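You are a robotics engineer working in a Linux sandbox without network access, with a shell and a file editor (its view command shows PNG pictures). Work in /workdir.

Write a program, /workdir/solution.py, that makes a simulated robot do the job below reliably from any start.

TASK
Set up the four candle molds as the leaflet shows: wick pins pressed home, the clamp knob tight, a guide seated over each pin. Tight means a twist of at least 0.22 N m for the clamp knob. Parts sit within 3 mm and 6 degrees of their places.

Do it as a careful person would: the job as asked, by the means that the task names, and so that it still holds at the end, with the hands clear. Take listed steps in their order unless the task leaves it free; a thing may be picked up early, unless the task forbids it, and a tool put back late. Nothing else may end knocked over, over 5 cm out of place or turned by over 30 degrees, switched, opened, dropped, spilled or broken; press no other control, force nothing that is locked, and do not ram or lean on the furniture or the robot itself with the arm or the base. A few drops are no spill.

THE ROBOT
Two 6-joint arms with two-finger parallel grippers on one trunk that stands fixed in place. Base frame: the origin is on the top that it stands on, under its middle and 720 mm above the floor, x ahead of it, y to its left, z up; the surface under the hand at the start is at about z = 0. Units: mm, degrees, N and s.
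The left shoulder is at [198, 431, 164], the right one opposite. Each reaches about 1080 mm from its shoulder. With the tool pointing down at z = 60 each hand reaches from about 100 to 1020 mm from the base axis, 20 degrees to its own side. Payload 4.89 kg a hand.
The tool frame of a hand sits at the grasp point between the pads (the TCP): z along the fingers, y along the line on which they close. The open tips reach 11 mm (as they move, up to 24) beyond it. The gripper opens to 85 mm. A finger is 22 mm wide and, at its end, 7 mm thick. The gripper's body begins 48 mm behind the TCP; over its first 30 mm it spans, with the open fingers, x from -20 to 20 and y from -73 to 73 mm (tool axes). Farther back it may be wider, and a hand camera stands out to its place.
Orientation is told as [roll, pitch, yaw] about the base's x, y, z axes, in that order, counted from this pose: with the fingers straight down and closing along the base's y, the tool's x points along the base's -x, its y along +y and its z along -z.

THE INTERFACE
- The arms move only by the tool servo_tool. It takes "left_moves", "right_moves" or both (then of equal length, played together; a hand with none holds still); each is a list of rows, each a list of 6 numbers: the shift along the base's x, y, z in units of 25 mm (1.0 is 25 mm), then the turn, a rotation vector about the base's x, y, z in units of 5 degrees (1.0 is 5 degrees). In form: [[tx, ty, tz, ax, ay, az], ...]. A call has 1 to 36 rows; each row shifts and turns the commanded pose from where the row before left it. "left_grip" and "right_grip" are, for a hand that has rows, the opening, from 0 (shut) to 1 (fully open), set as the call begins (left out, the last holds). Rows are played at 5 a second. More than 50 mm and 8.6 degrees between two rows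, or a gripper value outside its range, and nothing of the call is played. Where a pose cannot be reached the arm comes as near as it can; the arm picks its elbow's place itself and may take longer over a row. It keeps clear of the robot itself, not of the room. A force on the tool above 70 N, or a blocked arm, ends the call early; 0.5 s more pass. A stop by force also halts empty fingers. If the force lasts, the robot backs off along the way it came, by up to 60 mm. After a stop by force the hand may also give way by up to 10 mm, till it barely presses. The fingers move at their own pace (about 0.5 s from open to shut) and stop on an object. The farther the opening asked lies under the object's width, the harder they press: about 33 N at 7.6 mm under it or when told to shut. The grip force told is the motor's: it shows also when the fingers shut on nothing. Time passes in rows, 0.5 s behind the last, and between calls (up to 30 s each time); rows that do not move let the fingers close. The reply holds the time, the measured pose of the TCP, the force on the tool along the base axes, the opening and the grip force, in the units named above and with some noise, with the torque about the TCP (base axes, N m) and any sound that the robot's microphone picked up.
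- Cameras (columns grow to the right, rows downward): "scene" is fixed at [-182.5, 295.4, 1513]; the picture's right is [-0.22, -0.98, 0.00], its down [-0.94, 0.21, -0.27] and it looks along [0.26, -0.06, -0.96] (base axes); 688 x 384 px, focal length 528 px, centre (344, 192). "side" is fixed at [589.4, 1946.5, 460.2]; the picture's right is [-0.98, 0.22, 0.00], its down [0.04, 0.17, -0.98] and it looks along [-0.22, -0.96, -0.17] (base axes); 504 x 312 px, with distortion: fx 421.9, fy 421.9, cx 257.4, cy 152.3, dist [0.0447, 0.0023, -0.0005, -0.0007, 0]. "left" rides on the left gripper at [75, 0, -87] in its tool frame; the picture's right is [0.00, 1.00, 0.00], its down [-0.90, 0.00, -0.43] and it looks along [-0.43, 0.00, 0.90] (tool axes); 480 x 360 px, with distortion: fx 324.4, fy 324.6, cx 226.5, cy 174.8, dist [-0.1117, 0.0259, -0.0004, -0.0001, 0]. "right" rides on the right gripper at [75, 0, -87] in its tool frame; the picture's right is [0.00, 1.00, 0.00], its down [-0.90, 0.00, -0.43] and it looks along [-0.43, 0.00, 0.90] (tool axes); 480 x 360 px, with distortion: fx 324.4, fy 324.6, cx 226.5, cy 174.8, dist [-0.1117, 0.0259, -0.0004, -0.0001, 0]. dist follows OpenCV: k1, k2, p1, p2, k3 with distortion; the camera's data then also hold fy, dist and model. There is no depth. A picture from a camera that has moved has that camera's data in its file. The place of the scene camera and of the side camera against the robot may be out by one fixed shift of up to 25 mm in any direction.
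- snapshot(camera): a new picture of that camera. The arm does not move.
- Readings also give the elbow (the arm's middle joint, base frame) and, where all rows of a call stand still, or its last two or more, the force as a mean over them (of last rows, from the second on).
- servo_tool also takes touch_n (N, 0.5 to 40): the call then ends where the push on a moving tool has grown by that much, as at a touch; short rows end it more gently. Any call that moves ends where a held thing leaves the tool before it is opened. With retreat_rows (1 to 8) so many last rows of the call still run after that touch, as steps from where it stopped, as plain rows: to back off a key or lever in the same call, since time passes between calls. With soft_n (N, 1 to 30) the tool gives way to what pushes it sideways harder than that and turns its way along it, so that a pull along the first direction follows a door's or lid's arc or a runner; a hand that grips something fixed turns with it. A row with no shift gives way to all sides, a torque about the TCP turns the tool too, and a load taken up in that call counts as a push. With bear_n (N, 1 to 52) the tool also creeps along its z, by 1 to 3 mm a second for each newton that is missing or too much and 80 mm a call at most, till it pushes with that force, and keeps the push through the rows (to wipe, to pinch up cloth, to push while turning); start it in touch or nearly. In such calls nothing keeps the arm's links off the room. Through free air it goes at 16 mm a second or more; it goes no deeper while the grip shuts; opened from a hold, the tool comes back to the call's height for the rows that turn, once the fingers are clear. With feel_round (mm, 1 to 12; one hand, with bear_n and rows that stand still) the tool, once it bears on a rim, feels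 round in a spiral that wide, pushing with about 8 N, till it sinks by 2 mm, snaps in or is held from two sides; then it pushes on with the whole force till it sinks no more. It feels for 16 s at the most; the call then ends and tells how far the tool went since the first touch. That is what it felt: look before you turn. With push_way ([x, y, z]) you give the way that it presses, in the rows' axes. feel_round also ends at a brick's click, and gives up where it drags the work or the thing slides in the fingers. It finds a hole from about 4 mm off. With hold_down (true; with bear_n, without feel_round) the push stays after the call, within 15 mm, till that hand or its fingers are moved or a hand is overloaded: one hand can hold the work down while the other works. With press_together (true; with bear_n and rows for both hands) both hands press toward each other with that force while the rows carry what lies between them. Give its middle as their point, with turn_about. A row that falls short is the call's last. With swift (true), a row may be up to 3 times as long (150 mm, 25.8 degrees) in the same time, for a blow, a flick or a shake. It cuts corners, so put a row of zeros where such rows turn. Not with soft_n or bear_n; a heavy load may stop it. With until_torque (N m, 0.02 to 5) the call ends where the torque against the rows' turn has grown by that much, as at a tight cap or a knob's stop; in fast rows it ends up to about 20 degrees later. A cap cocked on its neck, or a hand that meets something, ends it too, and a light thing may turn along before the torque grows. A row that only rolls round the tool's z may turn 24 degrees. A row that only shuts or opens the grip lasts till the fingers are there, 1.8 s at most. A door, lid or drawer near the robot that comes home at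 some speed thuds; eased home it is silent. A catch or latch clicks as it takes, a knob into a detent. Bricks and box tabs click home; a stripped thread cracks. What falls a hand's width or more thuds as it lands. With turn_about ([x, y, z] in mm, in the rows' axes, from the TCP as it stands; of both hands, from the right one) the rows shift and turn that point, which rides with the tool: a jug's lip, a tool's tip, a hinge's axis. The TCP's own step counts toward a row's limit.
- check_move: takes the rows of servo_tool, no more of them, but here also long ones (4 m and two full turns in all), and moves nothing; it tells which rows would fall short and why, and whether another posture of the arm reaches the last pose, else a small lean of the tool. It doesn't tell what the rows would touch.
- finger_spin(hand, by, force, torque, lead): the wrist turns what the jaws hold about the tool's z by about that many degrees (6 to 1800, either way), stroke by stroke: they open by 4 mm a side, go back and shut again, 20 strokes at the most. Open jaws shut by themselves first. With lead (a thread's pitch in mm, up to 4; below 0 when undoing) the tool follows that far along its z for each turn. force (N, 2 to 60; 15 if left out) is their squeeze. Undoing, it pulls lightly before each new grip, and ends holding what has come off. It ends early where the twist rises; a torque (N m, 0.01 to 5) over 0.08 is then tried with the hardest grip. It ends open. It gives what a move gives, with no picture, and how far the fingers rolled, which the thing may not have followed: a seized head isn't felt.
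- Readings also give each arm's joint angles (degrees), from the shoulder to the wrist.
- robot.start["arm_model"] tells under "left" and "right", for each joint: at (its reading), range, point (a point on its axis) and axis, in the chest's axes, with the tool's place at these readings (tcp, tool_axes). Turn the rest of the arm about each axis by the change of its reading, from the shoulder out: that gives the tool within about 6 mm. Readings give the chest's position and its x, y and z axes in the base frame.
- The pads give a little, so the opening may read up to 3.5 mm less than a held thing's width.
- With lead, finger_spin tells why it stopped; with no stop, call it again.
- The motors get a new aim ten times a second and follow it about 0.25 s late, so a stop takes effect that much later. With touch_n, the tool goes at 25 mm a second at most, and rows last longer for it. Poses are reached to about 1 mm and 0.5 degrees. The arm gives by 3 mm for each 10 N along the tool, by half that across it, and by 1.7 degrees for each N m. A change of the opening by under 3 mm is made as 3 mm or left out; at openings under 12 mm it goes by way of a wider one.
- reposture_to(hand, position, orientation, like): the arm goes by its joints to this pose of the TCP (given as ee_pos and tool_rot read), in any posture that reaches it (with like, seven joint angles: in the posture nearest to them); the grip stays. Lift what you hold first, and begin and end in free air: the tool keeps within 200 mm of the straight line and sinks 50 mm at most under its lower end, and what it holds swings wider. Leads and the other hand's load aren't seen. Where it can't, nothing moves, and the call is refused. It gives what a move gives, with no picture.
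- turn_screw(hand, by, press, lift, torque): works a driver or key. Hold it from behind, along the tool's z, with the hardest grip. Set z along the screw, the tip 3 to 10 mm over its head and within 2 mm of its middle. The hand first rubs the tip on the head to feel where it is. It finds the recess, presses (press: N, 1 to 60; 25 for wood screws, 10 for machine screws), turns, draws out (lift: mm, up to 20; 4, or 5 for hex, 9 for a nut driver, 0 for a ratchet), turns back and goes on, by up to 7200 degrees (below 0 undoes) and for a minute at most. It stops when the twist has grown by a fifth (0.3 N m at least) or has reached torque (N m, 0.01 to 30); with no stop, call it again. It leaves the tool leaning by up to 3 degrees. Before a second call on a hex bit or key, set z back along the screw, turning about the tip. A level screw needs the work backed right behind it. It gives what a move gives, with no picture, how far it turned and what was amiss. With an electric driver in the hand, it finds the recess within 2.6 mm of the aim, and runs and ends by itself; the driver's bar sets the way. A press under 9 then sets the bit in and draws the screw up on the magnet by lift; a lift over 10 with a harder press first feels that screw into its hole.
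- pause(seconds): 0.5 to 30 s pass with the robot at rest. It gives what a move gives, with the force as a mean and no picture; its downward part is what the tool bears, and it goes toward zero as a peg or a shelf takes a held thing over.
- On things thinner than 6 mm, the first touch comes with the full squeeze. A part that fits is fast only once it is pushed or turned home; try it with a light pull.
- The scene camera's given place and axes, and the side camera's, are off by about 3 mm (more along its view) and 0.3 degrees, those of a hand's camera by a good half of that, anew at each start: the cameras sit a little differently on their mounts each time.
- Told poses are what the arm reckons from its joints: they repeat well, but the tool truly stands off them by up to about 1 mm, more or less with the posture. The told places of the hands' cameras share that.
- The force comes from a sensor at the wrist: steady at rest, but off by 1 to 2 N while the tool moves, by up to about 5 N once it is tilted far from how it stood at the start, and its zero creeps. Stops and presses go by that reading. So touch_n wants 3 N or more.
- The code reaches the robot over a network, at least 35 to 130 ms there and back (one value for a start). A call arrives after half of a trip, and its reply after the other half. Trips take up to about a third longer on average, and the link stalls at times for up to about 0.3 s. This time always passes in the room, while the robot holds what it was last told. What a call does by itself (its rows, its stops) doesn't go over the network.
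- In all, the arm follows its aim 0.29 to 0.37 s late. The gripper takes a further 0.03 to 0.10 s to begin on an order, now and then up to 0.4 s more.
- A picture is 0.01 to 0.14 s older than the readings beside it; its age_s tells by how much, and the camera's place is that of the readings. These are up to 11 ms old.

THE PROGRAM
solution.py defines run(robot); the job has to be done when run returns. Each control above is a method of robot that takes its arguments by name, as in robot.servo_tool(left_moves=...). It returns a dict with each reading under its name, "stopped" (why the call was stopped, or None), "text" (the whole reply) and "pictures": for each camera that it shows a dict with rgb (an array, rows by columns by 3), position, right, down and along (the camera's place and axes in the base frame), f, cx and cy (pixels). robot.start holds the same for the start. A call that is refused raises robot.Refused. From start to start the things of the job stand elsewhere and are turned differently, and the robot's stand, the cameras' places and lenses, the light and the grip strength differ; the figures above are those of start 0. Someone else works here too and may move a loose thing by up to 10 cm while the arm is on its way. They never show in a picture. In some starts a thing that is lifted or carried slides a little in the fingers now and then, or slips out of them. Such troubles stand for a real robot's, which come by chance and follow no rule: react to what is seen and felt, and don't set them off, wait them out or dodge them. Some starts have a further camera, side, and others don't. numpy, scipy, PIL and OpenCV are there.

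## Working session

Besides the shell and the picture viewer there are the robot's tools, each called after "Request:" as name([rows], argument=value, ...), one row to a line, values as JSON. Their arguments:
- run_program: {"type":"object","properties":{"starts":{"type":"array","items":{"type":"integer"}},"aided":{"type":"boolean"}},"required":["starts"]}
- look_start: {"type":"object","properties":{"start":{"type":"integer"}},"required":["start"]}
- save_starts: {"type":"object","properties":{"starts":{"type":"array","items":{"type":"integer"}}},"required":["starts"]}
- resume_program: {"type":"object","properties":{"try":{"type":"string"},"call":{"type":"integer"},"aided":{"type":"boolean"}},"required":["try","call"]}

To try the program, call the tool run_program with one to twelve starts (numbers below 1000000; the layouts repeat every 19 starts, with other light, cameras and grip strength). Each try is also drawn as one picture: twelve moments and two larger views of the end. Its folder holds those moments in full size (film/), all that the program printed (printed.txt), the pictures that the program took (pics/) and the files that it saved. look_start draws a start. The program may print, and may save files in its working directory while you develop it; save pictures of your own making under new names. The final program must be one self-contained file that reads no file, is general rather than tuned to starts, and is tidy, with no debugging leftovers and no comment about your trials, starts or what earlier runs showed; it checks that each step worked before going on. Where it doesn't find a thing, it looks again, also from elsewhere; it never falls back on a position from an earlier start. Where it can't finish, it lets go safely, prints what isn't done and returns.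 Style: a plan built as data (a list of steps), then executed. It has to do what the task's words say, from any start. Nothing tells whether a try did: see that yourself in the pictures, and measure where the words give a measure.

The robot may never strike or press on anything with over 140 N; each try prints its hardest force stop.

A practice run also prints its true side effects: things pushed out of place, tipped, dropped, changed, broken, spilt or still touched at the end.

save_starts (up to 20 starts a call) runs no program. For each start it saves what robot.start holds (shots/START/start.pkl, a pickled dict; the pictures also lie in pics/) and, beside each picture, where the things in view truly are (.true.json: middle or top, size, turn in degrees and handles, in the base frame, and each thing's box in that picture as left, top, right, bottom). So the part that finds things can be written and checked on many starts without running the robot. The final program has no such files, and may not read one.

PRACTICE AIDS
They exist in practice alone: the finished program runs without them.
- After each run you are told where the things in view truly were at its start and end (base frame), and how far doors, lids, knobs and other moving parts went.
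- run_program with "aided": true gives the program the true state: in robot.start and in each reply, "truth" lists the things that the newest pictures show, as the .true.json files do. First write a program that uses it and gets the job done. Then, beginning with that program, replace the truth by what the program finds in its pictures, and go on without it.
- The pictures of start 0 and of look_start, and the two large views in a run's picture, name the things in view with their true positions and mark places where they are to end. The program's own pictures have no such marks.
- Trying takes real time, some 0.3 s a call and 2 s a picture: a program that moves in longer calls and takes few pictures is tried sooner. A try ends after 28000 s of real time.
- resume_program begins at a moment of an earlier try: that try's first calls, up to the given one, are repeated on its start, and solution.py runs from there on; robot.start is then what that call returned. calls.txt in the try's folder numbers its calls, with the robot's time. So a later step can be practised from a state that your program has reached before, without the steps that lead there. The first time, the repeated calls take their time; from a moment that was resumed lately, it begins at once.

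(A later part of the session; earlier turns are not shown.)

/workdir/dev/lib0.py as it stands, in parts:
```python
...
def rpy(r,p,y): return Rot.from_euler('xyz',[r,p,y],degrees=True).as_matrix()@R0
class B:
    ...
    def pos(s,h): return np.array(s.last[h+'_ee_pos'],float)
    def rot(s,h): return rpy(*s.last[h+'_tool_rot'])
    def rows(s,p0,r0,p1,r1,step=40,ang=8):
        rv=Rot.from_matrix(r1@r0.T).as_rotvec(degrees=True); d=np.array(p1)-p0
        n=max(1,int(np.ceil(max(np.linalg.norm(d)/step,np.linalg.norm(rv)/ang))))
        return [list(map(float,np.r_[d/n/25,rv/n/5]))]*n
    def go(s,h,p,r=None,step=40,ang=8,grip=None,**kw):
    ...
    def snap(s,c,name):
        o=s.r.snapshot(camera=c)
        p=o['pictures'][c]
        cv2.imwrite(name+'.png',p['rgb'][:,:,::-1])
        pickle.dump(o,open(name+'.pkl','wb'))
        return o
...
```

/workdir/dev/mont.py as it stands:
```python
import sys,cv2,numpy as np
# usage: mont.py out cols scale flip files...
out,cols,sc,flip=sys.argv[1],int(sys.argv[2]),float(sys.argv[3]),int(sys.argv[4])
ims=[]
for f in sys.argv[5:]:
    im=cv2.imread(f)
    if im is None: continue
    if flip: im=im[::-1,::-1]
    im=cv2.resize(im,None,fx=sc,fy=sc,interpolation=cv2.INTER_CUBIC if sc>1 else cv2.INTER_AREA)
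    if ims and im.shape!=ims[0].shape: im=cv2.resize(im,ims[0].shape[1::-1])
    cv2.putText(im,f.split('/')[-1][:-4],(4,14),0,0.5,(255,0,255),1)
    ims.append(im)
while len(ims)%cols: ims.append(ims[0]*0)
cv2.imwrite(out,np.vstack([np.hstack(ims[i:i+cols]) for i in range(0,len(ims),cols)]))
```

```bash
cd /workdir
cat dev/lib0.py > solution.py; cat >> solution.py <<'E'
def run(robot):
    b=B(robot)
    def show(tag):
        o=b.last; print(tag,o['right_ee_pos'],o['right_tool_rot'],o['right_ft_force'],o['right_grip_width'],o['clock'])
    b.go('left',[450,600,400])
    b.go('right',[400,-200,250])
    for i in range(3):
        b.last=robot.pause(seconds=0.5); show('pause')
    for i in range(3):
        b.last=robot.servo_tool(right_moves=[[0]*6]); show('zero')
    for i in range(4):
        b.go('right',[400,-200,250],rpy(0,0,0))
    for i in range(6):
        b.last=robot.servo_tool(right_moves=[[0.2/25,0,0,0,0,0]]); show('+0.2x')
    for i in range(6):
        b.last=robot.servo_tool(right_moves=[[-0.2/25,0,0,0,0,0]]); show('-0.2x')
    for i in range(4):
        b.last=robot.servo_tool(right_moves=[[0,0,-0.2,0,0,0]]); show('-5z')
    for i in range(4):
        b.last=robot.servo_tool(right_moves=[[0,0,0.2,0,0,0],[0]*6,[0]*6]); show('+5z')
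    for g in [0.8,0.6,0.4,0.2,0.1,0.0,1.0]:
        b.last=robot.servo_tool(right_moves=[[0]*6],right_grip=g); show(f'grip{g}')
        b.snap('right',f'grip{int(g*100)}')
    def chk(h,pts):
        p,r=b.pos(h),b.rot(h); rows=[]
        for q,rr in pts:
            rv=Rot.from_matrix(rr@r.T).as_rotvec(degrees=True)
            rows.append(list(map(float,np.r_[(np.array(q)-p)/25,rv/5]))); p,r=np.array(q),rr
        t=time.time(); o=robot.check_move(**{h+'_moves':rows})
        print(h,[list(q) for q,_ in pts][-1],o['text'],round(time.time()-t,2))
    for z in [30,100,200,300]:
        chk('right',[([400,-420,z],rpy(0,0,0))]+[([400-10*i,-420,z],rpy(0,0,0)) for i in range(1,30)])
    for z in [30,100,200,300,400]:
        chk('right',[([300,0,z],rpy(0,0,0))]+[([300-10*i,0,z],rpy(0,0,0)) for i in range(1,35)])
    for z in [30,200]:
        chk('right',[([300,0,z],rpy(0,0,90))]+[([300-10*i,0,z],rpy(0,0,90)) for i in range(1,35)])
    for z in [30,200]:
        chk('right',[([300,200,z],rpy(0,0,90))]+[([300-10*i,200,z],rpy(0,0,90)) for i in range(1,35)])
E
```

```text
(no output)
```

Request:
run_program(starts=[8])

```text
start 8: the program ran to its end; ended at 46 s after 59 calls; force stops 0; side effects: none; picture: runs/005_start8/film.png
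truly, at the start (base frame, mm): mold base middle [362.0, 0.0, 62.0], turned 179.0 degrees; rubber seal middle [106.0, 160.0, 12.0], turned 137.0 degrees; mold tube middle [274.0, 140.0, 38.0], turned -97.0 degrees; pin guide middle [330.0, -295.0, 10.0], turned 137.0 degrees; rubber seal middle [180.0, 41.0, 12.0], turned 116.0 degrees; mold tube middle [398.0, 179.0, 38.0], turned -91.0 degrees; pin guide middle [312.0, -167.0, 10.0], turned -117.0 degrees; rubber seal middle [179.0, 282.0, 12.0], turned -110.0 degrees; mold tube middle [314.0, 273.0, 38.0], turned 155.0 degrees; pin guide middle [201.0, -46.0, 10.0], turned 168.0 degrees; rubber seal middle [201.0, 435.0, 12.0], turned -98.0 degrees; mold tube middle [362.0, 442.0, 38.0], turned 97.0 degrees; pin guide middle [381.0, -214.0, 10.0], turned 142.0 degrees; clamp plate middle [265.0, -448.0, 12.0], turned 23.0 degrees; wick pin middle [142.0, -126.0, 63.0], turned -73.0 degrees; wick pin middle [154.0, -164.0, 63.0], turned -73.0 degrees
truly, at the end (base frame, mm): mold base middle [362.0, 0.0, 62.0], turned 179.0 degrees; rubber seal middle [106.0, 160.0, 12.0], turned 137.0 degrees; mold tube middle [274.0, 140.0, 38.0], turned -97.0 degrees; pin guide middle [330.0, -295.0, 10.0], turned 137.0 degrees; rubber seal middle [180.0, 41.0, 12.0], turned 116.0 degrees; mold tube middle [398.0, 179.0, 38.0], turned -91.0 degrees; pin guide middle [312.0, -167.0, 10.0], turned -117.0 degrees; rubber seal middle [179.0, 282.0, 12.0], turned -110.0 degrees; mold tube middle [314.0, 273.0, 38.0], turned 155.0 degrees; pin guide middle [201.0, -46.0, 10.0], turned 168.0 degrees; rubber seal middle [201.0, 435.0, 12.0], turned -98.0 degrees; mold tube middle [362.0, 442.0, 38.0], turned 97.0 degrees; pin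 guide middle [381.0, -214.0, 10.0], turned 142.0 degrees; clamp plate middle [265.0, -448.0, 12.0], turned 23.0 degrees; wick pin middle [142.0, -126.0, 63.0], turned -73.0 degrees; wick pin middle [154.0, -164.0, 63.0], turned -73.0 degrees
 and 0.0 degrees; no clear posture reaches the last pose from here; it does with the tool turned by [-21.0, 21.0, 0.0] degrees about the base axes) 0.22
right [-40, 0, 30] right hand would fall short: row 21, 22, 23, 24, 25, 26, 27, 28, 29, 30, 31, 32, 33, 34, 35 (row 21: the arm would meet the robot's body; short by 9.0 mm and 0.0 degrees; no clear posture reaches the last pose from here) 0.25
right [-40, 0, 100] right hand would fall short: row 23, 24, 25, 26, 27, 28, 29, 30, 31, 32, 33, 34, 35 (row 23: the arm would meet the robot's body; short by 11.0 mm and 0.0 degrees; no clear posture reaches the last pose from here) 0.23
right [-40, 0, 200] right hand would fall short: row 25, 26, 27, 28, 29, 30, 31, 32, 33, 34, 35 (row 25: the arm would meet the robot's body; short by 7.0 mm and 0.0 degrees; no clear posture reaches the last pose from here) 0.22
right [-40, 0, 300] right hand would fall short: row 27, 28, 29, 30, 31, 32, 33, 34, 35 (row 27: the arm would meet the robot's body; short by 4.0 mm and 0.0 degrees; no clear posture reaches the last pose from here; it does with the tool turned by [-21.0, 21.0, 0.0] degrees about the base axes) 0.2
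right [-40, 0, 400] right hand would fall short: row 30, 31, 32, 33, 34, 35 (row 30: the arm would meet the robot's body; short by 10.0 mm and 0.0 degrees; no clear posture reaches the last pose from here; it does with the tool turned by [-30.0, 0.0, 0.0] degrees about the base axes) 0.19
right [-40, 0, 30] right hand would fall short: row 21, 22, 23, 24, 25, 26, 27, 28, 29, 30, 31, 32, 33, 34, 35 (row 21: the arm would meet the robot's body; short by 11.0 mm and 0.0 degrees; no clear posture reaches the last pose from here) 0.25
right [-40, 0, 200] right hand would fall short: row 26, 27, 28, 29, 30, 31, 32, 33, 34, 35 (row 26: the arm would meet the robot's body; short by 11.0 mm and 0.0 degrees; no clear posture reaches the last pose from here) 0.24
right [-40, 200, 30] right hand would fall short: row 10, 11, 12, 13, 14, 15, 16, 17, 18, 19, 20, 21, 22, 23, 24, 25, 26, 27, 28, 29, 30, 31, 32, 33, 34, 35 (row 10: the arm would meet the other arm; short by 6.0 mm and 0.0 degrees; another posture of the arm reaches the last pose) 0.38
right [-40, 200, 200] right hand would fall short: row 12, 13, 14, 15, 16, 17, 18, 19, 20, 21, 22, 23, 24, 25, 26, 27, 28, 29, 30, 31, 32, 33, 34, 35 (row 12: the arm would meet the other arm; short by 13.0 mm and 0.0 degrees; another posture of the arm reaches the last pose) 0.4
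```

```bash
cd /workdir; cat runs/005_start8/printed.txt | cut -c1-420
```

```text
go left [450 600 400] -> [449.7, 600.2, 399.5] [-0.2, 0.0, -0.1] F [0.6, -0.3, 0.8] w 85.3 None [] 2.9
go right [ 400 -200  250] -> [399.8, -200.2, 249.8] [-0.1, -0.1, -0.1] F [0.4, -0.1, 0.4] w 85.3 None [] 4.6
pause [399.8, -200.2, 249.7] [0.0, 0.0, -0.1] [0.3, 0.0, 0.1] 85.3 5.8
pause [399.9, -200.2, 249.7] [0.0, 0.0, -0.1] [0.2, -0.2, 0.0] 85.3 6.9
pause [399.8, -200.2, 249.7] [0.0, 0.0, -0.1] [0.4, 0.1, 0.1] 85.3 8.0
zero [399.8, -200.2, 249.7] [0.0, 0.0, -0.1] [0.3, -0.1, 0.1] 85.3 9.0
zero [399.8, -200.2, 249.7] [0.0, 0.0, -0.1] [0.3, 0.0, 0.0] 85.3 9.9
zero [399.8, -200.2, 249.7] [0.0, 0.0, -0.1] [0.4, -0.2, -0.1] 85.3 10.8
go right [ 400 -200  250] -> [399.8, -200.2, 249.7] [0.0, 0.0, -0.1] F [0.3, -0.1, 0.0] w 85.3 None [] 11.8
go right [ 400 -200  250] -> [399.9, -199.4, 250.8] [0.0, 0.0, 0.0] F [0.1, -0.2, -0.5] w 85.3 None [] 12.7
go right [ 400 -200  250] -> [399.8, -200.3, 249.6] [0.0, 0.0, -0.1] F [0.1, -0.4, -0.5] w 85.3 None [] 13.6
go right [ 400 -200  250] -> [400.9, -200.4, 249.9] [0.0, 0.0, -0.1] F [0.1, -0.2, -0.4] w 85.3 None [] 14.6
+0.2x [400.7, -199.5, 249.7] [0.0, 0.0, 0.4] [-0.1, -0.6, 0.0] 85.3 15.5
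+0.2x [400.7, -199.5, 249.7] [0.0, 0.0, 0.4] [-0.3, -0.5, 0.0] 85.3 16.4
+0.2x [400.7, -199.5, 249.7] [0.0, 0.0, 0.4] [-0.3, -0.5, -0.1] 85.3 17.4
+0.2x [400.7, -199.5, 249.7] [0.0, 0.0, 0.4] [-0.1, -0.6, 0.0] 85.3 18.3
+0.2x [402.1, -200.2, 249.5] [0.0, 0.0, 0.4] [-0.2, -0.3, 0.0] 85.3 19.2
+0.2x [402.0, -200.2, 249.5] [0.0, 0.0, 0.4] [-0.1, -0.3, 0.0] 85.3 20.2
-0.2x [402.0, -200.2, 249.5] [0.0, 0.0, 0.4] [-0.3, -0.4, -0.3] 85.3 21.1
-0.2x [402.0, -200.2, 249.5] [0.0, 0.0, 0.4] [-0.3, -0.3, 0.0] 85.3 22.1
-0.2x [400.9, -199.4, 250.7] [0.0, 0.0, 0.4] [-0.1, 0.0, -0.3] 85.3 23.0
-0.2x [401.1, -199.5, 250.5] [0.0, 0.0, 0.4] [-0.1, 0.0, -0.3] 85.3 23.9
-0.2x [401.0, -199.5, 250.5] [0.0, 0.0, 0.4] [0.1, -0.1, -0.4] 85.3 24.9
-0.2x [401.1, -199.5, 250.5] [0.0, 0.0, 0.4] [0.2, 0.0, -0.2] 85.3 25.8
-5z [401.1, -199.3, 245.4] [0.0, 0.0, 0.4] [-0.2, -0.1, 0.1] 85.3 26.7
-5z [400.9, -199.3, 240.4] [0.0, 0.0, 0.4] [0.2, -0.1, 0.3] 85.3 27.7
-5z [401.0, -199.5, 234.8] [0.0, 0.0, 0.4] [-0.1, -0.2, 0.1] 85.3 28.6
-5z [401.1, -199.3, 229.9] [0.0, 0.1, 0.4] [0.2, -0.3, 0.1] 85.3 29.5
+5z [400.8, -199.2, 234.6] [0.0, 0.0, 0.4] [0.3, -0.1, -0.1] 85.3 30.9
+5z [401.0, -199.4, 240.0] [0.0, 0.0, 0.4] [0.1, -0.1, -0.3] 85.3 32.2
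+5z [400.9, -199.4, 245.1] [0.0, 0.0, 0.4] [0.2, -0.1, 0.0] 85.3 33.5
+5z [400.7, -199.5, 249.9] [0.0, 0.0, 0.4] [0.0, -0.3, 0.0] 85.3 34.9
grip0.8 [400.7, -199.5, 249.9] [0.0, 0.0, 0.4] [-0.2, -0.4, 0.0] 68.0 36.0
grip0.6 [400.7, -199.5, 249.9] [0.0, 0.0, 0.4] [-0.3, -0.5, -0.1] 51.3 37.3
grip0.4 [400.7, -199.5, 249.9] [0.0, 0.0, 0.4] [-0.2, -0.2, -0.1] 34.0 38.6
grip0.2 [400.7, -199.5, 249.9] [0.0, 0.0, 0.4] [-0.3, -0.3, -0.2] 17.3 39.8
grip0.1 [400.7, -199.5, 249.9] [0.0, 0.0, 0.4] [0.0, -0.2, -0.1] 8.4 41.1
grip0.0 [400.7, -199.5, 249.9] [0.0, 0.0, 0.4] [-0.2, -0.2, -0.3] 0.0 42.5
grip1.0 [400.7, -199.5, 249.8] [0.0, 0.0, 0.4] [-0.1, -0.2, -0.1] 85.3 44.1
right [110, -420, 30] right hand would fall short: row 11, 12, 13, 14, 15, 16, 17, 18, 19, 20, 21, 22, 23, 24, 25, 26, 27, 28, 29, 30 (row 11: the arm would meet the robot's body; short by 8.0 mm and 0.0 degrees; no clear posture reaches the last pose from here) 0.24
right [110, -420, 100] right hand would fall short: row 16, 17, 18, 19, 20, 21, 22, 23, 24, 25, 26, 27, 28, 29, 30 (row 16: the arm would meet the robot's body; short by 10.0 mm and 0.0 degrees; no clear posture reaches the last pose from here) 0.79
right [110, -420, 200] right hand would fall short: row 15, 16, 17, 18, 19, 20, 21, 22, 23, 24, 25, 26, 27, 28, 29, 30 (row 15: the arm would meet the robot's body; short by 4.0 mm and 0.0 degrees; no clear posture reaches the last pose from here) 0.24
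right [110, -420, 300] right hand would fall short: row 16, 17, 18, 19, 20, 21, 22, 23, 24, 25, 26, 27, 28, 29, 30 (row 16: the arm would meet the robot's body; short by 5.0 mm and 0.0 degrees; no clear posture reaches the last pose from here; it does with the tool turned by [-21.0, 21.0, 0.0] degrees about the base axes) 0.22
right [-40, 0, 30] right hand would fall short: row 21, 22, 23, 24, 25, 26, 27, 28, 29, 30, 31, 32, 33, 34, 35 (row 21: the arm would meet the robot's body; short by 9.0 mm and 0.0 degrees; no clear posture reaches the last pose from here) 0.25
right [-40, 0, 100] right hand would fall short: row 23, 24, 25, 26, 27, 28, 29, 30, 31, 32, 33, 34, 35 (row 23: the arm would meet the robot's body; short by 11.0 mm and 0.0 degrees; no clear posture reaches the last pose from here) 0.23
right [-40, 0, 200] right hand would fall short: row 25, 26, 27, 28, 29, 30, 31, 32, 33, 34, 35 (row 25: the arm would meet the robot's body; short by 7.0 mm and 0.0 degrees; no clear posture reaches the last pose from here) 0.22
right [-40, 0, 300] right hand would fall short: row 27, 28, 29, 30, 31, 32, 33, 34, 35 (row 27: the arm would meet the robot's body; short by 4.0 mm and 0.0 degrees; no clear posture reaches the last pose from here; it does with the tool turned by [-21.0, 21.0, 0.0] degrees about the base axes) 0.2
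right [-40, 0, 400] right hand would fall short: row 30, 31, 32, 33, 34, 35 (row 30: the arm would meet the robot's body; short by 10.0 mm and 0.0 degrees; no clear posture reaches the last pose from here; it does with the tool turned by [-30.0, 0.0, 0.0] degrees about the base axes) 0.19
right [-40, 0, 30] right hand would fall short: row 21, 22, 23, 24, 25, 26, 27, 28, 29, 30, 31, 32, 33, 34, 35 (row 21: the arm would meet the robot's body; short by 11.0 mm and 0.0 degrees; no clear posture reaches the last pose from here) 0.25
right [-40, 0, 200] right hand would fall short: row 26, 27, 28, 29, 30, 31, 32, 33, 34, 35 (row 26: the arm would meet the robot's body; short by 11.0 mm and 0.0 degrees; no clear posture reaches the last pose from here) 0.24
right [-40, 200, 30] right hand would fall short: row 10, 11, 12, 13, 14, 15, 16, 17, 18, 19, 20, 21, 22, 23, 24, 25, 26, 27, 28, 29, 30, 31, 32, 33, 34, 35 (row 10: the arm would meet the other arm; short by 6.0 mm and 0.0 degrees; another posture of the arm reaches the last pose) 0.38
right [-40, 200, 200] right hand would fall short: row 12, 13, 14, 15, 16, 17, 18, 19, 20, 21, 22, 23, 24, 25, 26, 27, 28, 29, 30, 31, 32, 33, 34, 35 (row 12: the arm would meet the other arm; short by 13.0 mm and 0.0 degrees; another posture of the arm reaches the last pose) 0.4
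```

```bash
cd /workdir; cat > dev/kin0.py <<'E'
def ik(h,p,R):
    s=1.0 if h=='right' else -1.0
    M=np.diag([1,s,1.0]); p=M@np.array(p,float); R=M@R@M
    t=R[:,2]; W=p-242.1*t-np.array([60,-420,164.0])
    q1=np.arctan2(W[1],W[0])-np.arcsin(134/np.hypot(W[0],W[1]))
    u=np.array([np.cos(q1),np.sin(q1),0]); n=np.array([-np.sin(q1),np.cos(q1),0])
    a=np.cross(t,n); a/=np.linalg.norm(a)
    d=-np.arcsin(t@n)
    P=W-100*a; pu,pz=P@u,P[2]
    c=(pu*pu+pz*pz-425**2-392**2)/(2*425*392); q4=np.arccos(c)
    q2=np.arctan2(pu,pz)-np.arctan2(392*np.sin(q4),425+392*c)
    phi=np.arctan2(-a[2],a@u); q5=q2+q4-phi
    y0=np.cross(t,-a)
    q7=np.arctan2(R[:,0]@y0,-R[:,0]@a)
    return np.degrees([q1,q2,q4,q5,d+np.pi/2,q7])
E
cat dev/lib0.py dev/kin0.py > solution.py; cat >> solution.py <<'E'
def run(robot):
    b=B(robot)
    st={'p':b.pos('right'),'R':b.rot('right')}
    log=[]
    def rows(tag,rs):
        for r in rs:
            st['p']=st['p']+np.array(r[:3])*25; st['R']=Rot.from_rotvec(np.array(r[3:])*5,degrees=True).as_matrix()@st['R']
        b.last=o=robot.servo_tool(right_moves=[list(map(float,r)) for r in rs])
        qc=ik('right',st['p'],st['R']); qm=ik('right',b.pos('right'),b.rot('right'))
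        print(tag,'cmd',np.round(st['p'],1),'err',np.round(b.pos('right')-st['p'],1),o['right_tool_rot'],'qc',np.round(qc,2),'dq',np.round(qm-qc,2))
    np.set_printoptions(linewidth=200,suppress=True)
    print(ik('right',b.pos('right'),b.rot('right')),robot.start['right_joint angles'],ik('left',b.pos('left'),b.rot('left')),robot.start['left_joint angles'])
    rows('big',b.rows(st['p'],st['R'],[400,-200,250],rpy(0,0,0)))
    for i in range(12): rows('+y.3',[[0,0.3/25,0,0,0,0.1/5]])
    for i in range(12): rows('-y.3',[[0,-0.3/25,0,0,0,-0.1/5]])
    rng=np.random.default_rng(0)
    for mag in [3,10,30]:
        for i in range(5):
            d=rng.normal(size=3); d*=mag/np.linalg.norm(d)
            w=rng.normal(size=3); w*=2/np.linalg.norm(w)
            rows(f'out{mag}',[np.r_[d/25,w/5]])
            rows(f'back{mag}',[-np.r_[d/25,w/5]])
    d=np.array([3,3,3,1,1,1.])/np.array([25,25,25,5,5,5])
    for i in range(3):
        rows('wig',[d,-d])
    for i in range(3):
        rows('wig0',[d,d*0,d*0,-d,d*0,d*0])
    for i in range(3):
        rows('wigm',[-d,d*0,d*0,d,d*0,d*0])
E
```

```text
(no output)
```

Request:
run_program(starts=[8], aided=true)

```text
start 8: the program ran to its end; ended at 67 s after 64 calls; force stops 0; side effects: none; picture: runs/006_start8/film.png
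truly, at the start (base frame, mm): mold base middle [362.0, 0.0, 62.0], turned 179.0 degrees; rubber seal middle [106.0, 160.0, 12.0], turned 137.0 degrees; mold tube middle [274.0, 140.0, 38.0], turned -97.0 degrees; pin guide middle [330.0, -295.0, 10.0], turned 137.0 degrees; rubber seal middle [180.0, 41.0, 12.0], turned 116.0 degrees; mold tube middle [398.0, 179.0, 38.0], turned -91.0 degrees; pin guide middle [312.0, -167.0, 10.0], turned -117.0 degrees; rubber seal middle [179.0, 282.0, 12.0], turned -110.0 degrees; mold tube middle [314.0, 273.0, 38.0], turned 155.0 degrees; pin guide middle [201.0, -46.0, 10.0], turned 168.0 degrees; rubber seal middle [201.0, 435.0, 12.0], turned -98.0 degrees; mold tube middle [362.0, 442.0, 38.0], turned 97.0 degrees; pin guide middle [381.0, -214.0, 10.0], turned 142.0 degrees; clamp plate middle [265.0, -448.0, 12.0], turned 23.0 degrees; wick pin middle [142.0, -126.0, 63.0], turned -73.0 degrees; wick pin middle [154.0, -164.0, 63.0], turned -73.0 degrees
truly, at the end (base frame, mm): mold base middle [362.0, 0.0, 62.0], turned 179.0 degrees; rubber seal middle [106.0, 160.0, 12.0], turned 137.0 degrees; mold tube middle [274.0, 140.0, 38.0], turned -97.0 degrees; pin guide middle [330.0, -295.0, 10.0], turned 137.0 degrees; rubber seal middle [180.0, 41.0, 12.0], turned 116.0 degrees; mold tube middle [398.0, 179.0, 38.0], turned -91.0 degrees; pin guide middle [312.0, -167.0, 10.0], turned -117.0 degrees; rubber seal middle [179.0, 282.0, 12.0], turned -110.0 degrees; mold tube middle [314.0, 273.0, 38.0], turned 155.0 degrees; pin guide middle [201.0, -46.0, 10.0], turned 168.0 degrees; rubber seal middle [201.0, 435.0, 12.0], turned -98.0 degrees; mold tube middle [362.0, 442.0, 38.0], turned 97.0 degrees; pin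 guide middle [381.0, -214.0, 10.0], turned 142.0 degrees; clamp plate middle [265.0, -448.0, 12.0], turned 23.0 degrees; wick pin middle [142.0, -126.0, 63.0], turned -73.0 degrees; wick pin middle [154.0, -164.0, 63.0], turned -73.0 degrees
.27  0.19]
back30 cmd [ 400. -200.  250.] err [-0.3 -0.1  0. ] [0.2, 0.1, 0.1] qc [ 13.58 -13.69 116.18 102.5   90.    13.58] dq [-0.14 -0.07  0.04 -0.08 -0.22 -0.24]
out30 cmd [ 413.9 -208.5  275.2] err [ 0.  -0.2  0.1] [-1.4, -0.4, 1.1] qc [ 12.91 -13.16 112.17  99.42  91.64  11.83] dq [-0.14  0.12 -0.19 -0.38 -0.19 -0.16]
back30 cmd [ 400. -200.  250.] err [-0.2  0.3  0.4] [0.1, 0.1, 0.0] qc [ 13.58 -13.69 116.18 102.5   90.    13.58] dq [-0.03  0.   -0.08 -0.15 -0.12 -0.03]
out30 cmd [ 400.7 -170.1  252.8] err [-0.5  0.6  0.2] [-0.9, -0.4, -1.6] qc [ 18.42 -10.99 113.77 103.01  91.1   20.08] dq [ 0.04  0.05 -0.11 -0.22 -0.11 -0.01]
back30 cmd [ 400. -200.  250.] err [-0.5 -0.1 -0.3] [-0.1, 0.1, 0.0] qc [ 13.58 -13.69 116.18 102.5   90.    13.58] dq [ 0.05  0.02 -0.   -0.1   0.07  0.05]
out30 cmd [ 375.1 -187.7  261.3] err [0.2 0.3 0.4] [1.0, -0.5, 1.6] qc [ 15.76 -16.89 117.02 101.07  89.07  14.28] dq [ 0.1   0.19 -0.24 -0.26  0.09 -0.01]
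back30 cmd [ 400. -200.  250.] err [-0.1 -0.1 -0.2] [0.1, 0.2, 0.1] qc [ 13.58 -13.69 116.18 102.5   90.    13.58] dq [-0.1   0.05 -0.05 -0.17 -0.14 -0.2 ]
wig cmd [ 400. -200.  250.] err [-0.4  0.  -0.2] [0.0, 0.0, 0.0] qc [ 13.58 -13.69 116.18 102.5   90.    13.58] dq [ 0.01 -0.05  0.06  0.02  0.    0.01]
wig cmd [ 400. -200.  250.] err [-0.1  0.   0. ] [0.0, -0.1, 0.0] qc [ 13.58 -13.69 116.18 102.5   90.    13.58] dq [ 0.02 -0.06  0.07  0.11  0.02  0.02]
wig cmd [ 400. -200.  250.] err [-0.4  0.2 -0.1] [0.0, -0.1, 0.0] qc [ 13.58 -13.69 116.18 102.5   90.    13.58] dq [ 0.06 -0.08  0.1   0.12  0.02  0.06]
wig0 cmd [ 400. -200.  250.] err [-0.4  0.4  0. ] [0.0, -0.1, 0.0] qc [ 13.58 -13.69 116.18 102.5   90.    13.58] dq [ 0.09 -0.07  0.08  0.1   0.02  0.09]
wig0 cmd [ 400. -200.  250.] err [-0.5  0.2 -0.2] [0.1, 0.0, 0.1] qc [ 13.58 -13.69 116.18 102.5   90.    13.58] dq [-0.01 -0.08  0.09  0.04 -0.1  -0.11]
wig0 cmd [ 400. -200.  250.] err [-0.5  0.2 -0.2] [0.0, 0.0, 0.1] qc [ 13.58 -13.69 116.18 102.5   90.    13.58] dq [ 0.05 -0.04  0.06  0.02  0.   -0.05]
wigm cmd [ 400. -200.  250.] err [-0.4  0.  -0.5] [0.1, 0.0, 0.1] qc [ 13.58 -13.69 116.18 102.5   90.    13.58] dq [-0.05 -0.07  0.13  0.09 -0.1  -0.15]
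wigm cmd [ 400. -200.  250.] err [-0.3  0.2 -0.2] [0.1, 0.0, 0.1] qc [ 13.58 -13.69 116.18 102.5   90.    13.58] dq [-0.02 -0.05  0.07  0.05 -0.1  -0.12]
wigm cmd [ 400. -200.  250.] err [-0.2  0.2 -0.2] [0.1, -0.1, 0.0] qc [ 13.58 -13.69 116.18 102.5   90.    13.58] dq [-0.01 -0.09  0.13  0.16 -0.07 -0.01]
```

```bash
cd /workdir; cat runs/006_start8/printed.txt | sed 's/cmd \[[^]]*\]//; s/  */ /g' | cut -c1-200
```

```text
[ 0.42854867 -1.35492473 92.85782076 91.50289602 90. 0.52854867] [0.4, -1.3, 0.0, 92.8, 91.5, 90.0, 0.5] [11.10265002 1.72820131 81.65150007 83.37970137 90. 11.00265002] [11.1, 1.7, 0.0, 81.7, 83.4, 9
big err [-0.3 0.2 -0.6] [-0.1, -0.1, -0.1] qc [ 13.58 -13.69 116.18 102.5 90. 13.58] dq [ 0.12 -0.02 0.12 0.18 0.12 0.22]
+y.3 err [ 0.2 -0.2 -0.3] [0.0, 0.0, -0.1] qc [ 13.63 -13.66 116.17 102.51 90. 13.53] dq [-0.04 0.02 0.03 0.05 0. 0.16]
+y.3 err [-0.1 0.6 -0.5] [0.0, 0.0, 0.2] qc [ 13.67 -13.64 116.15 102.51 90. 13.47] dq [0.09 0.05 0.03 0.09 0. 0.09]
+y.3 err [-0.1 0.4 -0.5] [0.0, 0.0, 0.4] qc [ 13.71 -13.61 116.13 102.52 90. 13.41] dq [ 0.06 0.04 0.05 0.08 0. -0.04]
+y.3 err [-0.1 0.1 -0.5] [0.0, 0.0, 0.4] qc [ 13.76 -13.58 116.11 102.52 90. 13.36] dq [0.02 0.01 0.07 0.08 0. 0.02]
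+y.3 err [-0.1 -0.2 -0.5] [0.0, 0.0, 0.4] qc [ 13.8 -13.56 116.09 102.53 90. 13.3 ] dq [-0.03 -0.01 0.08 0.07 0. 0.07]
+y.3 err [-0.1 0.3 -0.6] [0.0, 0.0, 0.4] qc [ 13.84 -13.53 116.07 102.54 90. 13.24] dq [0.05 0.03 0.07 0.1 0. 0.25]
+y.3 err [-0. 0.1 0.4] [0.0, 0.0, 0.9] qc [ 13.89 -13.51 116.05 102.54 90. 13.19] dq [ 0.01 -0. -0.06 -0.06 0. -0.19]
+y.3 err [-0. -0.2 0.3] [0.0, 0.0, 0.9] qc [ 13.93 -13.48 116.03 102.55 90. 13.13] dq [-0.03 -0.03 -0.03 -0.05 0. -0.13]
+y.3 err [-0.1 0.5 0.5] [0.0, 0.0, 0.9] qc [ 13.97 -13.46 116.01 102.56 90. 13.07] dq [ 0.08 0.01 -0.08 -0.07 0. 0.08]
+y.3 err [-0.1 0.1 0.5] [0.0, 0.0, 0.9] qc [ 14.02 -13.43 116. 102.56 90. 13.02] dq [ 0.02 -0.02 -0.06 -0.08 0. 0.12]
+y.3 err [-0.1 -0.2 0.5] [0.0, 0.0, 0.9] qc [ 14.06 -13.41 115.98 102.57 90. 12.96] dq [-0.03 -0.05 -0.04 -0.09 0. 0.17]
+y.3 err [-0.2 0.6 0.4] [0.0, 0.0, 1.5] qc [ 14.11 -13.38 115.96 102.58 90. 12.91] dq [ 0.09 0.01 -0.07 -0.06 0. -0.21]
-y.3 err [-0.1 -0.4 0.2] [0.0, 0.0, 1.4] qc [ 14.06 -13.41 115.98 102.57 90. 12.96] dq [-0.05 -0.05 0.01 -0.04 0. -0.35]
-y.3 err [-0.2 -0.1 0.2] [0.0, 0.0, 0.9] qc [ 14.02 -13.43 116. 102.56 90. 13.02] dq [-0.01 -0.04 0. -0.04 0. 0.09]
-y.3 err [-0.2 0.2 0.2] [0.0, 0.0, 0.9] qc [ 13.97 -13.46 116.01 102.56 90. 13.07] dq [ 0.04 -0.02 -0.02 -0.03 0. 0.04]
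-y.3 err [-0. 0.1 0.2] [0.0, 0.0, 0.9] qc [ 13.93 -13.48 116.03 102.55 90. 13.13] dq [ 0.01 0. -0.03 -0.03 0. -0.09]
-y.3 err [-0. 0.4 0.2] [0.0, 0.0, 0.9] qc [ 13.89 -13.51 116.05 102.54 90. 13.19] dq [ 0.06 0.03 -0.05 -0.02 0. -0.14]
-y.3 err [-0. 0.7 0.2] [0.0, 0.0, 0.9] qc [ 13.84 -13.53 116.07 102.54 90. 13.24] dq [ 0.1 0.05 -0.07 -0.02 0. -0.2 ]
-y.3 err [-0. 1. 0.2] [0.0, 0.0, 0.4] qc [ 13.8 -13.56 116.09 102.53 90. 13.3 ] dq [ 0.15 0.08 -0.09 -0.01 0. 0.25]
-y.3 err [-0.1 -0. 0.2] [0.0, 0.0, 0.4] qc [ 13.76 -13.58 116.11 102.52 90. 13.36] dq [ 0. -0.02 -0.02 -0.04 0. 0. ]
-y.3 err [-0.1 0.3 0.2] [0.0, 0.0, 0.4] qc [ 13.71 -13.61 116.13 102.52 90. 13.41] dq [ 0.05 0.01 -0.03 -0.03 0. -0.05]
-y.3 err [-0.1 0.6 0.2] [0.0, 0.0, 0.4] qc [ 13.67 -13.64 116.15 102.51 90. 13.47] dq [ 0.09 0.03 -0.05 -0.02 0. -0.11]
-y.3 err [-0. -0.1 0.2] [0.0, 0.0, 0.4] qc [ 13.63 -13.66 116.17 102.51 90. 13.53] dq [-0.01 -0.01 -0.02 -0.03 0. -0.31]
-y.3 err [-0. 0.2 0.2] [0.0, 0.0, -0.1] qc [ 13.58 -13.69 116.18 102.5 90. 13.58] dq [ 0.03 0.01 -0.04 -0.03 0. 0.13]
out3 err [ 0.2 -0.2 -0.5] [0.1, -1.5, 0.9] qc [ 13.51 -14.68 116.92 103.91 90.05 12.41] dq [ 0.07 0.17 -0.1 -0.11 0.18 0.28]
back3 err [-0.2 0.3 0.1] [0.0, 0.1, -0.1] qc [ 13.58 -13.69 116.18 102.5 90. 13.58] dq [ 0.04 0.05 -0.07 -0.13 -0.02 0.14]
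out3 err [-0.4 0.1 0.4] [-1.6, -1.1, -0.1] qc [ 14.97 -13.03 116. 103.36 91.96 14.9 ] dq [-0.05 -0.23 0.18 0.2 -0.13 0.12]
back3 err [-0.2 0.4 0.2] [-0.1, 0.0, -0.1] qc [ 13.58 -13.69 116.18 102.5 90. 13.58] dq [ 0.13 0.04 -0.06 -0.05 0.1 0.23]
out3 err [0.3 0.7 0.1] [-1.7, -1.2, -0.6] qc [ 14.76 -14.02 116.84 103.52 91.76 15.4 ] dq [ 0.22 0.14 -0.12 0.03 0.2 0.18]
back3 err [-0. 0.2 -0.3] [-0.1, 0.0, -0.1] qc [ 13.58 -13.69 116.18 102.5 90. 13.58] dq [ 0.09 0.06 -0.01 0.03 0.1 0.19]
out3 err [-0.3 0.2 0.1] [1.7, -0.9, 0.4] qc [ 12.99 -14.31 117.03 103.94 88.48 12.55] dq [ 0.08 -0.03 0.01 0.01 0.06 0.12]
back3 err [-0.1 -0.3 -0.1] [0.2, 0.2, -0.1] qc [ 13.58 -13.69 116.18 102.5 90. 13.58] dq [-0.19 -0. -0.02 -0.17 -0.24 -0.09]
out3 err [-0.2 0.1 -0.4] [-1.9, -1.0, 0.5] qc [ 14.74 -13.12 116.18 103.46 91.91 14.31] dq [ 0.13 -0.02 0.11 0.18 0.17 0.06]
back3 err [-0.1 0.4 -0.1] [0.0, 0.1, 0.0] qc [ 13.58 -13.69 116.18 102.5 90. 13.58] dq [ 0.05 0.07 -0.06 -0.09 -0.02 0.05]
out10 err [0.1 0.5 0.5] [1.7, 0.5, 1.1] qc [ 12.53 -15.3 117.52 101.93 88.32 11.49] dq [ 0.02 -0.06 -0. 0.07 -0.08 -0.03]
back10 err [-0.4 0.2 -0.1] [0.1, 0.1, 0.1] qc [ 13.58 -13.69 116.18 102.5 90. 13.58] dq [-0.03 -0.02 0.01 -0.08 -0.12 -0.13]
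out10 err [-0.6 0.1 -0.2] [1.2, -1.0, 1.2] qc [ 13. -15.79 116.9 102.36 89.04 11.79] dq [ 0.03 -0.06 0.07 -0.02 -0.01 0.04]
back10 err [-0.3 0. 0. ] [0.1, 0.0, 0.1] qc [ 13.58 -13.69 116.18 102.5 90. 13.58] dq [-0.05 -0.07 0.06 0.01 -0.1 -0.15]
out10 err [-0.3 -0. -0.1] [-0.4, 1.0, 1.6] qc [ 13.98 -11.55 114.01 101.25 89.98 12.39] dq [ 0.13 -0.09 0.11 0.18 0.2 0.12]
back10 err [-0.7 0. 0.2] [0.2, 0.0, 0.1] qc [ 13.58 -13.69 116.18 102.5 90. 13.58] dq [-0.1 -0.17 0.1 -0.02 -0.19 -0.2 ]
out10 err [ 0.1 0.1 -0.4] [-2.0, 0.0, 1.1] qc [ 15.18 -11.62 114.29 102.23 91.7 14.23] dq [ 0.15 0.11 -0.04 0.02 0.24 0.01]
back10 err [-0. 0.6 -0.2] [0.1, 0.0, 0.0] qc [ 13.58 -13.69 116.18 102.5 90. 13.58] dq [ 0.03 0.02 0.02 0.07 -0.1 0.03]
out10 err [ 0.1 0.4 -0.1] [0.8, -1.6, -0.6] qc [ 14. -15.82 117.73 103.64 89.5 14.88] dq [ 0.14 0.07 -0.03 0.07 0.13 -0.14]
back10 err [-0.5 0.4 0.1] [0.2, 0.1, -0.1] qc [ 13.58 -13.69 116.18 102.5 90. 13.58] dq [-0.06 -0.05 0.01 -0.09 -0.22 0.04]
out30 err [-0.3 0.3 0.5] [-1.4, 0.9, -0.6] qc [ 12.17 -15.45 113.51 96.74 91.27 12.98] dq [-0.02 -0.13 0.04 0.05 -0.1 -0.23]
back30 err [-0.3 0.1 0.2] [0.0, 0.2, 0.1] qc [ 13.58 -13.69 116.18 102.5 90. 13.58] dq [-0. 0.06 -0.13 -0.26 -0.05 -0.1 ]
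out30 err [ 0.2 0.3 -0. ] [-2.2, 0.1, 0.6] qc [ 16.42 -8.97 111.05 101.5 91.82 15.84] dq [ 0.19 0.17 -0.17 -0.13 0.27 0.19]
back30 err [-0.3 -0.1 0. ] [0.2, 0.1, 0.1] qc [ 13.58 -13.69 116.18 102.5 90. 13.58] dq [-0.14 -0.07 0.04 -0.08 -0.22 -0.24]
out30 err [ 0. -0.2 0.1] [-1.4, -0.4, 1.1] qc [ 12.91 -13.16 112.17 99.42 91.64 11.83] dq [-0.14 0.12 -0.19 -0.38 -0.19 -0.16]
back30 err [-0.2 0.3 0.4] [0.1, 0.1, 0.0] qc [ 13.58 -13.69 116.18 102.5 90. 13.58] dq [-0.03 0. -0.08 -0.15 -0.12 -0.03]
out30 err [-0.5 0.6 0.2] [-0.9, -0.4, -1.6] qc [ 18.42 -10.99 113.77 103.01 91.1 20.08] dq [ 0.04 0.05 -0.11 -0.22 -0.11 -0.01]
back30 err [-0.5 -0.1 -0.3] [-0.1, 0.1, 0.0] qc [ 13.58 -13.69 116.18 102.5 90. 13.58] dq [ 0.05 0.02 -0. -0.1 0.07 0.05]
out30 err [0.2 0.3 0.4] [1.0, -0.5, 1.6] qc [ 15.76 -16.89 117.02 101.07 89.07 14.28] dq [ 0.1 0.19 -0.24 -0.26 0.09 -0.01]
back30 err [-0.1 -0.1 -0.2] [0.1, 0.2, 0.1] qc [ 13.58 -13.69 116.18 102.5 90. 13.58] dq [-0.1 0.05 -0.05 -0.17 -0.14 -0.2 ]
wig err [-0.4 0. -0.2] [0.0, 0.0, 0.0] qc [ 13.58 -13.69 116.18 102.5 90. 13.58] dq [ 0.01 -0.05 0.06 0.02 0. 0.01]
wig err [-0.1 0. 0. ] [0.0, -0.1, 0.0] qc [ 13.58 -13.69 116.18 102.5 90. 13.58] dq [ 0.02 -0.06 0.07 0.11 0.02 0.02]
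wig err [-0.4 0.2 -0.1] [0.0, -0.1, 0.0] qc [ 13.58 -13.69 116.18 102.5 90. 13.58] dq [ 0.06 -0.08 0.1 0.12 0.02 0.06]
wig0 err [-0.4 0.4 0. ] [0.0, -0.1, 0.0] qc [ 13.58 -13.69 116.18 102.5 90. 13.58] dq [ 0.09 -0.07 0.08 0.1 0.02 0.09]
wig0 err [-0.5 0.2 -0.2] [0.1, 0.0, 0.1] qc [ 13.58 -13.69 116.18 102.5 90. 13.58] dq [-0.01 -0.08 0.09 0.04 -0.1 -0.11]
wig0 err [-0.5 0.2 -0.2] [0.0, 0.0, 0.1] qc [ 13.58 -13.69 116.18 102.5 90. 13.58] dq [ 0.05 -0.04 0.06 0.02 0. -0.05]
wigm err [-0.4 0. -0.5] [0.1, 0.0, 0.1] qc [ 13.58 -13.69 116.18 102.5 90. 13.58] dq [-0.05 -0.07 0.13 0.09 -0.1 -0.15]
wigm err [-0.3 0.2 -0.2] [0.1, 0.0, 0.1] qc [ 13.58 -13.69 116.18 102.5 90. 13.58] dq [-0.02 -0.05 0.07 0.05 -0.1 -0.12]
wigm err [-0.2 0.2 -0.2] [0.1, -0.1, 0.0] qc [ 13.58 -13.69 116.18 102.5 90. 13.58] dq [-0.01 -0.09 0.13 0.16 -0.07 -0.01]
```

```bash
cd /workdir
cat dev/lib0.py > solution.py; cat >> solution.py <<'E'
def run(robot):
    b=B(robot)
    def spin(h,name,c,zs,yaws):
        for z in zs:
            for y in yaws:
                if abs(y-b.last[h+'_tool_rot'][2])>100: b.go(h,b.pos(h),rpy(0,0,(y+b.last[h+'_tool_rot'][2])/2))
                b.go(h,[c[0],c[1],z],rpy(0,0,y)); b.snap(h,f'{name}_{h}_{z}_{y}')
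            yaws=yaws[::-1]
    def over(h,c,z=230,y=0):
        p=b.pos(h); b.go(h,[p[0],p[1],max(z,p[2])]); b.go(h,[c[0],c[1],z],rpy(0,0,y))
    b.go('left',[450,600,400])
    over('right',[362,0],320)
    spin('right','base',[362,0],[320,170],[-90,0,90,170])
    over('right',[381,-214]); spin('right','guide',[381,-214],[60],[-38,52,142])
    over('right',[475,-270]); spin('right','knob',[475,-270],[70],[-90,0,90])
    over('right',[300,-448],y=90); spin('right','plate',[300,-448],[130],[90,170])
    over('right',[200,-145],y=90); spin('right','rack',[148,-145],[170],[107,170])
    over('right',[450,-400],400,90); over('right',[450,-500],400,0)
    over('left',[362,0],320)
    spin('left','base',[362,0],[320,170],[90,0,-90,-170])
    over('left',[398,179]); spin('left','tube',[398,179],[120],[-90,0,90])
    over('left',[180,41],y=-90); spin('left','seal',[180,41],[70],[-90,-170])
    over('left',[300,100],y=-90)
E
echo
```

```text
(no output)
```

Request:
run_program(starts=[8], aided=true)

```text
start 8: the program ran to its end; ended at 143 s after 85 calls; force stops 0; side effects: none; picture: runs/007_start8/film.png
truly, at the start (base frame, mm): mold base middle [362.0, 0.0, 62.0], turned 179.0 degrees; rubber seal middle [106.0, 160.0, 12.0], turned 137.0 degrees; mold tube middle [274.0, 140.0, 38.0], turned -97.0 degrees; pin guide middle [330.0, -295.0, 10.0], turned 137.0 degrees; rubber seal middle [180.0, 41.0, 12.0], turned 116.0 degrees; mold tube middle [398.0, 179.0, 38.0], turned -91.0 degrees; pin guide middle [312.0, -167.0, 10.0], turned -117.0 degrees; rubber seal middle [179.0, 282.0, 12.0], turned -110.0 degrees; mold tube middle [314.0, 273.0, 38.0], turned 155.0 degrees; pin guide middle [201.0, -46.0, 10.0], turned 168.0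 degrees; rubber seal middle [201.0, 435.0, 12.0], turned -98.0 degrees; mold tube middle [362.0, 442.0, 38.0], turned 97.0 degrees; pin guide middle [381.0, -214.0, 10.0], turned 142.0 degrees; clamp plate middle [265.0, -448.0, 12.0], turned 23.0 degrees; wick pin middle [142.0, -126.0, 63.0], turned -73.0 degrees; wick pin middle [154.0, -164.0, 63.0], turned -73.0 degrees
truly, at the end (base frame, mm): mold base middle [362.0, 0.0, 62.0], turned 179.0 degrees; rubber seal middle [106.0, 160.0, 12.0], turned 137.0 degrees; mold tube middle [274.0, 140.0, 38.0], turned -97.0 degrees; pin guide middle [330.0, -295.0, 10.0], turned 137.0 degrees; rubber seal middle [180.0, 41.0, 12.0], turned 116.0 degrees; mold tube middle [398.0, 179.0, 38.0], turned -91.0 degrees; pin guide middle [312.0, -167.0, 10.0], turned -117.0 degrees; rubber seal middle [179.0, 282.0, 12.0], turned -110.0 degrees; mold tube middle [314.0, 273.0, 38.0], turned 155.0 degrees; pin guide middle [201.0, -46.0, 10.0], turned 168.0 degrees; rubber seal middle [201.0, 435.0, 12.0], turned -98.0 degrees; mold tube middle [362.0, 442.0, 38.0], turned 97.0 degrees; pin guide middle [381.0, -214.0, 10.0], turned 142.0 degrees; clamp plate middle [265.0, -448.0, 12.0], turned 23.0 degrees; wick pin middle [142.0, -126.0, 63.0], turned -73.0 degrees; wick pin middle [154.0, -164.0, 63.0], turned -73.0 degrees
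[-0.1, -0.3, 90.1] F [-0.3, -0.1, 0.1] w 85.3 None [] 79.8
go right [ 450.2 -400.8  400.5] -> [450.0, -400.7, 400.4] [0.0, 0.0, 90.1] F [-0.3, 0.0, -0.1] w 85.3 None [] 80.7
go right [ 450 -500  400] -> [449.9, -500.1, 400.8] [0.0, -0.3, 0.2] F [0.2, 0.1, -0.5] w 85.3 None [] 83.8
go left [450.  600.4 399.3] -> [450.0, 600.5, 399.2] [0.0, 0.0, -0.1] F [0.1, -0.4, 0.9] w 85.3 None [] 84.8
go left [362   0 320] -> [361.4, 0.2, 321.6] [0.1, 0.0, -0.1] F [0.0, 0.4, 1.2] w 85.3 None [] 88.8
go left [362   0 320] -> [363.4, 0.7, 320.2] [-0.2, 0.0, 90.2] F [-0.3, -0.1, 1.0] w 85.3 None [] 92.0
go left [362   0 320] -> [362.0, -1.1, 320.2] [-0.1, 0.0, -0.1] F [0.6, 0.6, 0.5] w 85.3 None [] 95.3
go left [362   0 320] -> [361.9, -0.1, 319.7] [0.0, -0.2, -89.8] F [-0.1, -0.1, 0.5] w 85.3 None [] 98.5
go left [362   0 320] -> [362.1, -0.0, 319.7] [0.1, 0.1, -170.1] F [0.7, 0.0, 0.0] w 85.3 None [] 101.6
go left [362   0 170] -> [362.0, 0.4, 170.5] [0.1, 0.0, -169.9] F [-0.2, -0.5, 0.8] w 85.3 None [] 103.3
go left [362   0 170] -> [361.9, 0.6, 169.7] [0.0, -0.1, -90.1] F [0.5, 0.1, 1.0] w 85.3 None [] 106.2
go left [362   0 170] -> [362.0, -0.9, 169.2] [0.1, 0.3, 0.1] F [0.3, 0.3, 0.4] w 85.3 None [] 109.5
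go left [362   0 170] -> [362.1, 0.2, 170.2] [-0.1, 0.0, 90.2] F [0.2, 0.0, 0.8] w 85.3 None [] 112.8
go left [3.621e+02 2.000e-01 2.300e+02] -> [361.7, 0.6, 230.9] [-0.1, 0.0, 90.0] F [-0.4, -0.1, 0.4] w 85.3 None [] 114.0
go left [398 179 230] -> [397.8, 179.1, 229.1] [-0.3, 0.1, -0.1] F [-0.5, -1.4, 1.0] w 85.3 None [] 117.2
go left [398 179 120] -> [397.9, 179.0, 119.9] [0.1, -0.1, -90.2] F [-0.1, -0.3, 1.5] w 85.3 None [] 120.3
go left [398 179 120] -> [397.8, 179.0, 119.8] [0.3, -0.2, 0.3] F [-0.2, -0.4, 0.7] w 85.3 None [] 123.6
go left [398 179 120] -> [397.9, 178.9, 119.8] [0.0, 0.0, 90.2] F [0.3, -0.3, 0.5] w 85.3 None [] 126.9
go left [397.9 178.9 230. ] -> [397.8, 178.9, 230.6] [-0.1, 0.0, 90.0] F [0.0, 0.3, 0.8] w 85.3 None [] 128.4
go left [180  41 230] -> [179.7, 41.1, 229.7] [0.0, -0.1, -90.2] F [0.5, -0.1, 0.7] w 85.3 None [] 133.7
go left [180  41  70] -> [179.6, 41.0, 70.9] [-0.1, 0.1, -90.2] F [0.2, -0.4, 1.0] w 85.3 None [] 135.2
go left [180  41  70] -> [180.1, 40.8, 69.5] [-0.1, -0.1, -170.0] F [-0.1, 0.0, 0.9] w 85.3 None [] 138.1
go left [180.1  40.8 230. ] -> [179.9, 41.7, 230.3] [0.0, 0.0, -169.9] F [0.1, -0.1, 0.2] w 85.3 None [] 140.0
go left [300 100 230] -> [299.8, 99.6, 230.6] [0.1, -0.1, -89.9] F [0.3, 0.3, 0.7] w 85.3 None [] 142.8
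```

```bash
cd /workdir; R=runs/007_start8; python3 dev/mont.py dev/a.png 5 0.62 0 $R/base_right*.png $R/guide*.png $R/knob*.png $R/plate*.png $R/rack*.png $R/tube*.png $R/seal*.png $R/base_left_170_0.png $R/base_left_320_0.png
```

```text
(no output)
```

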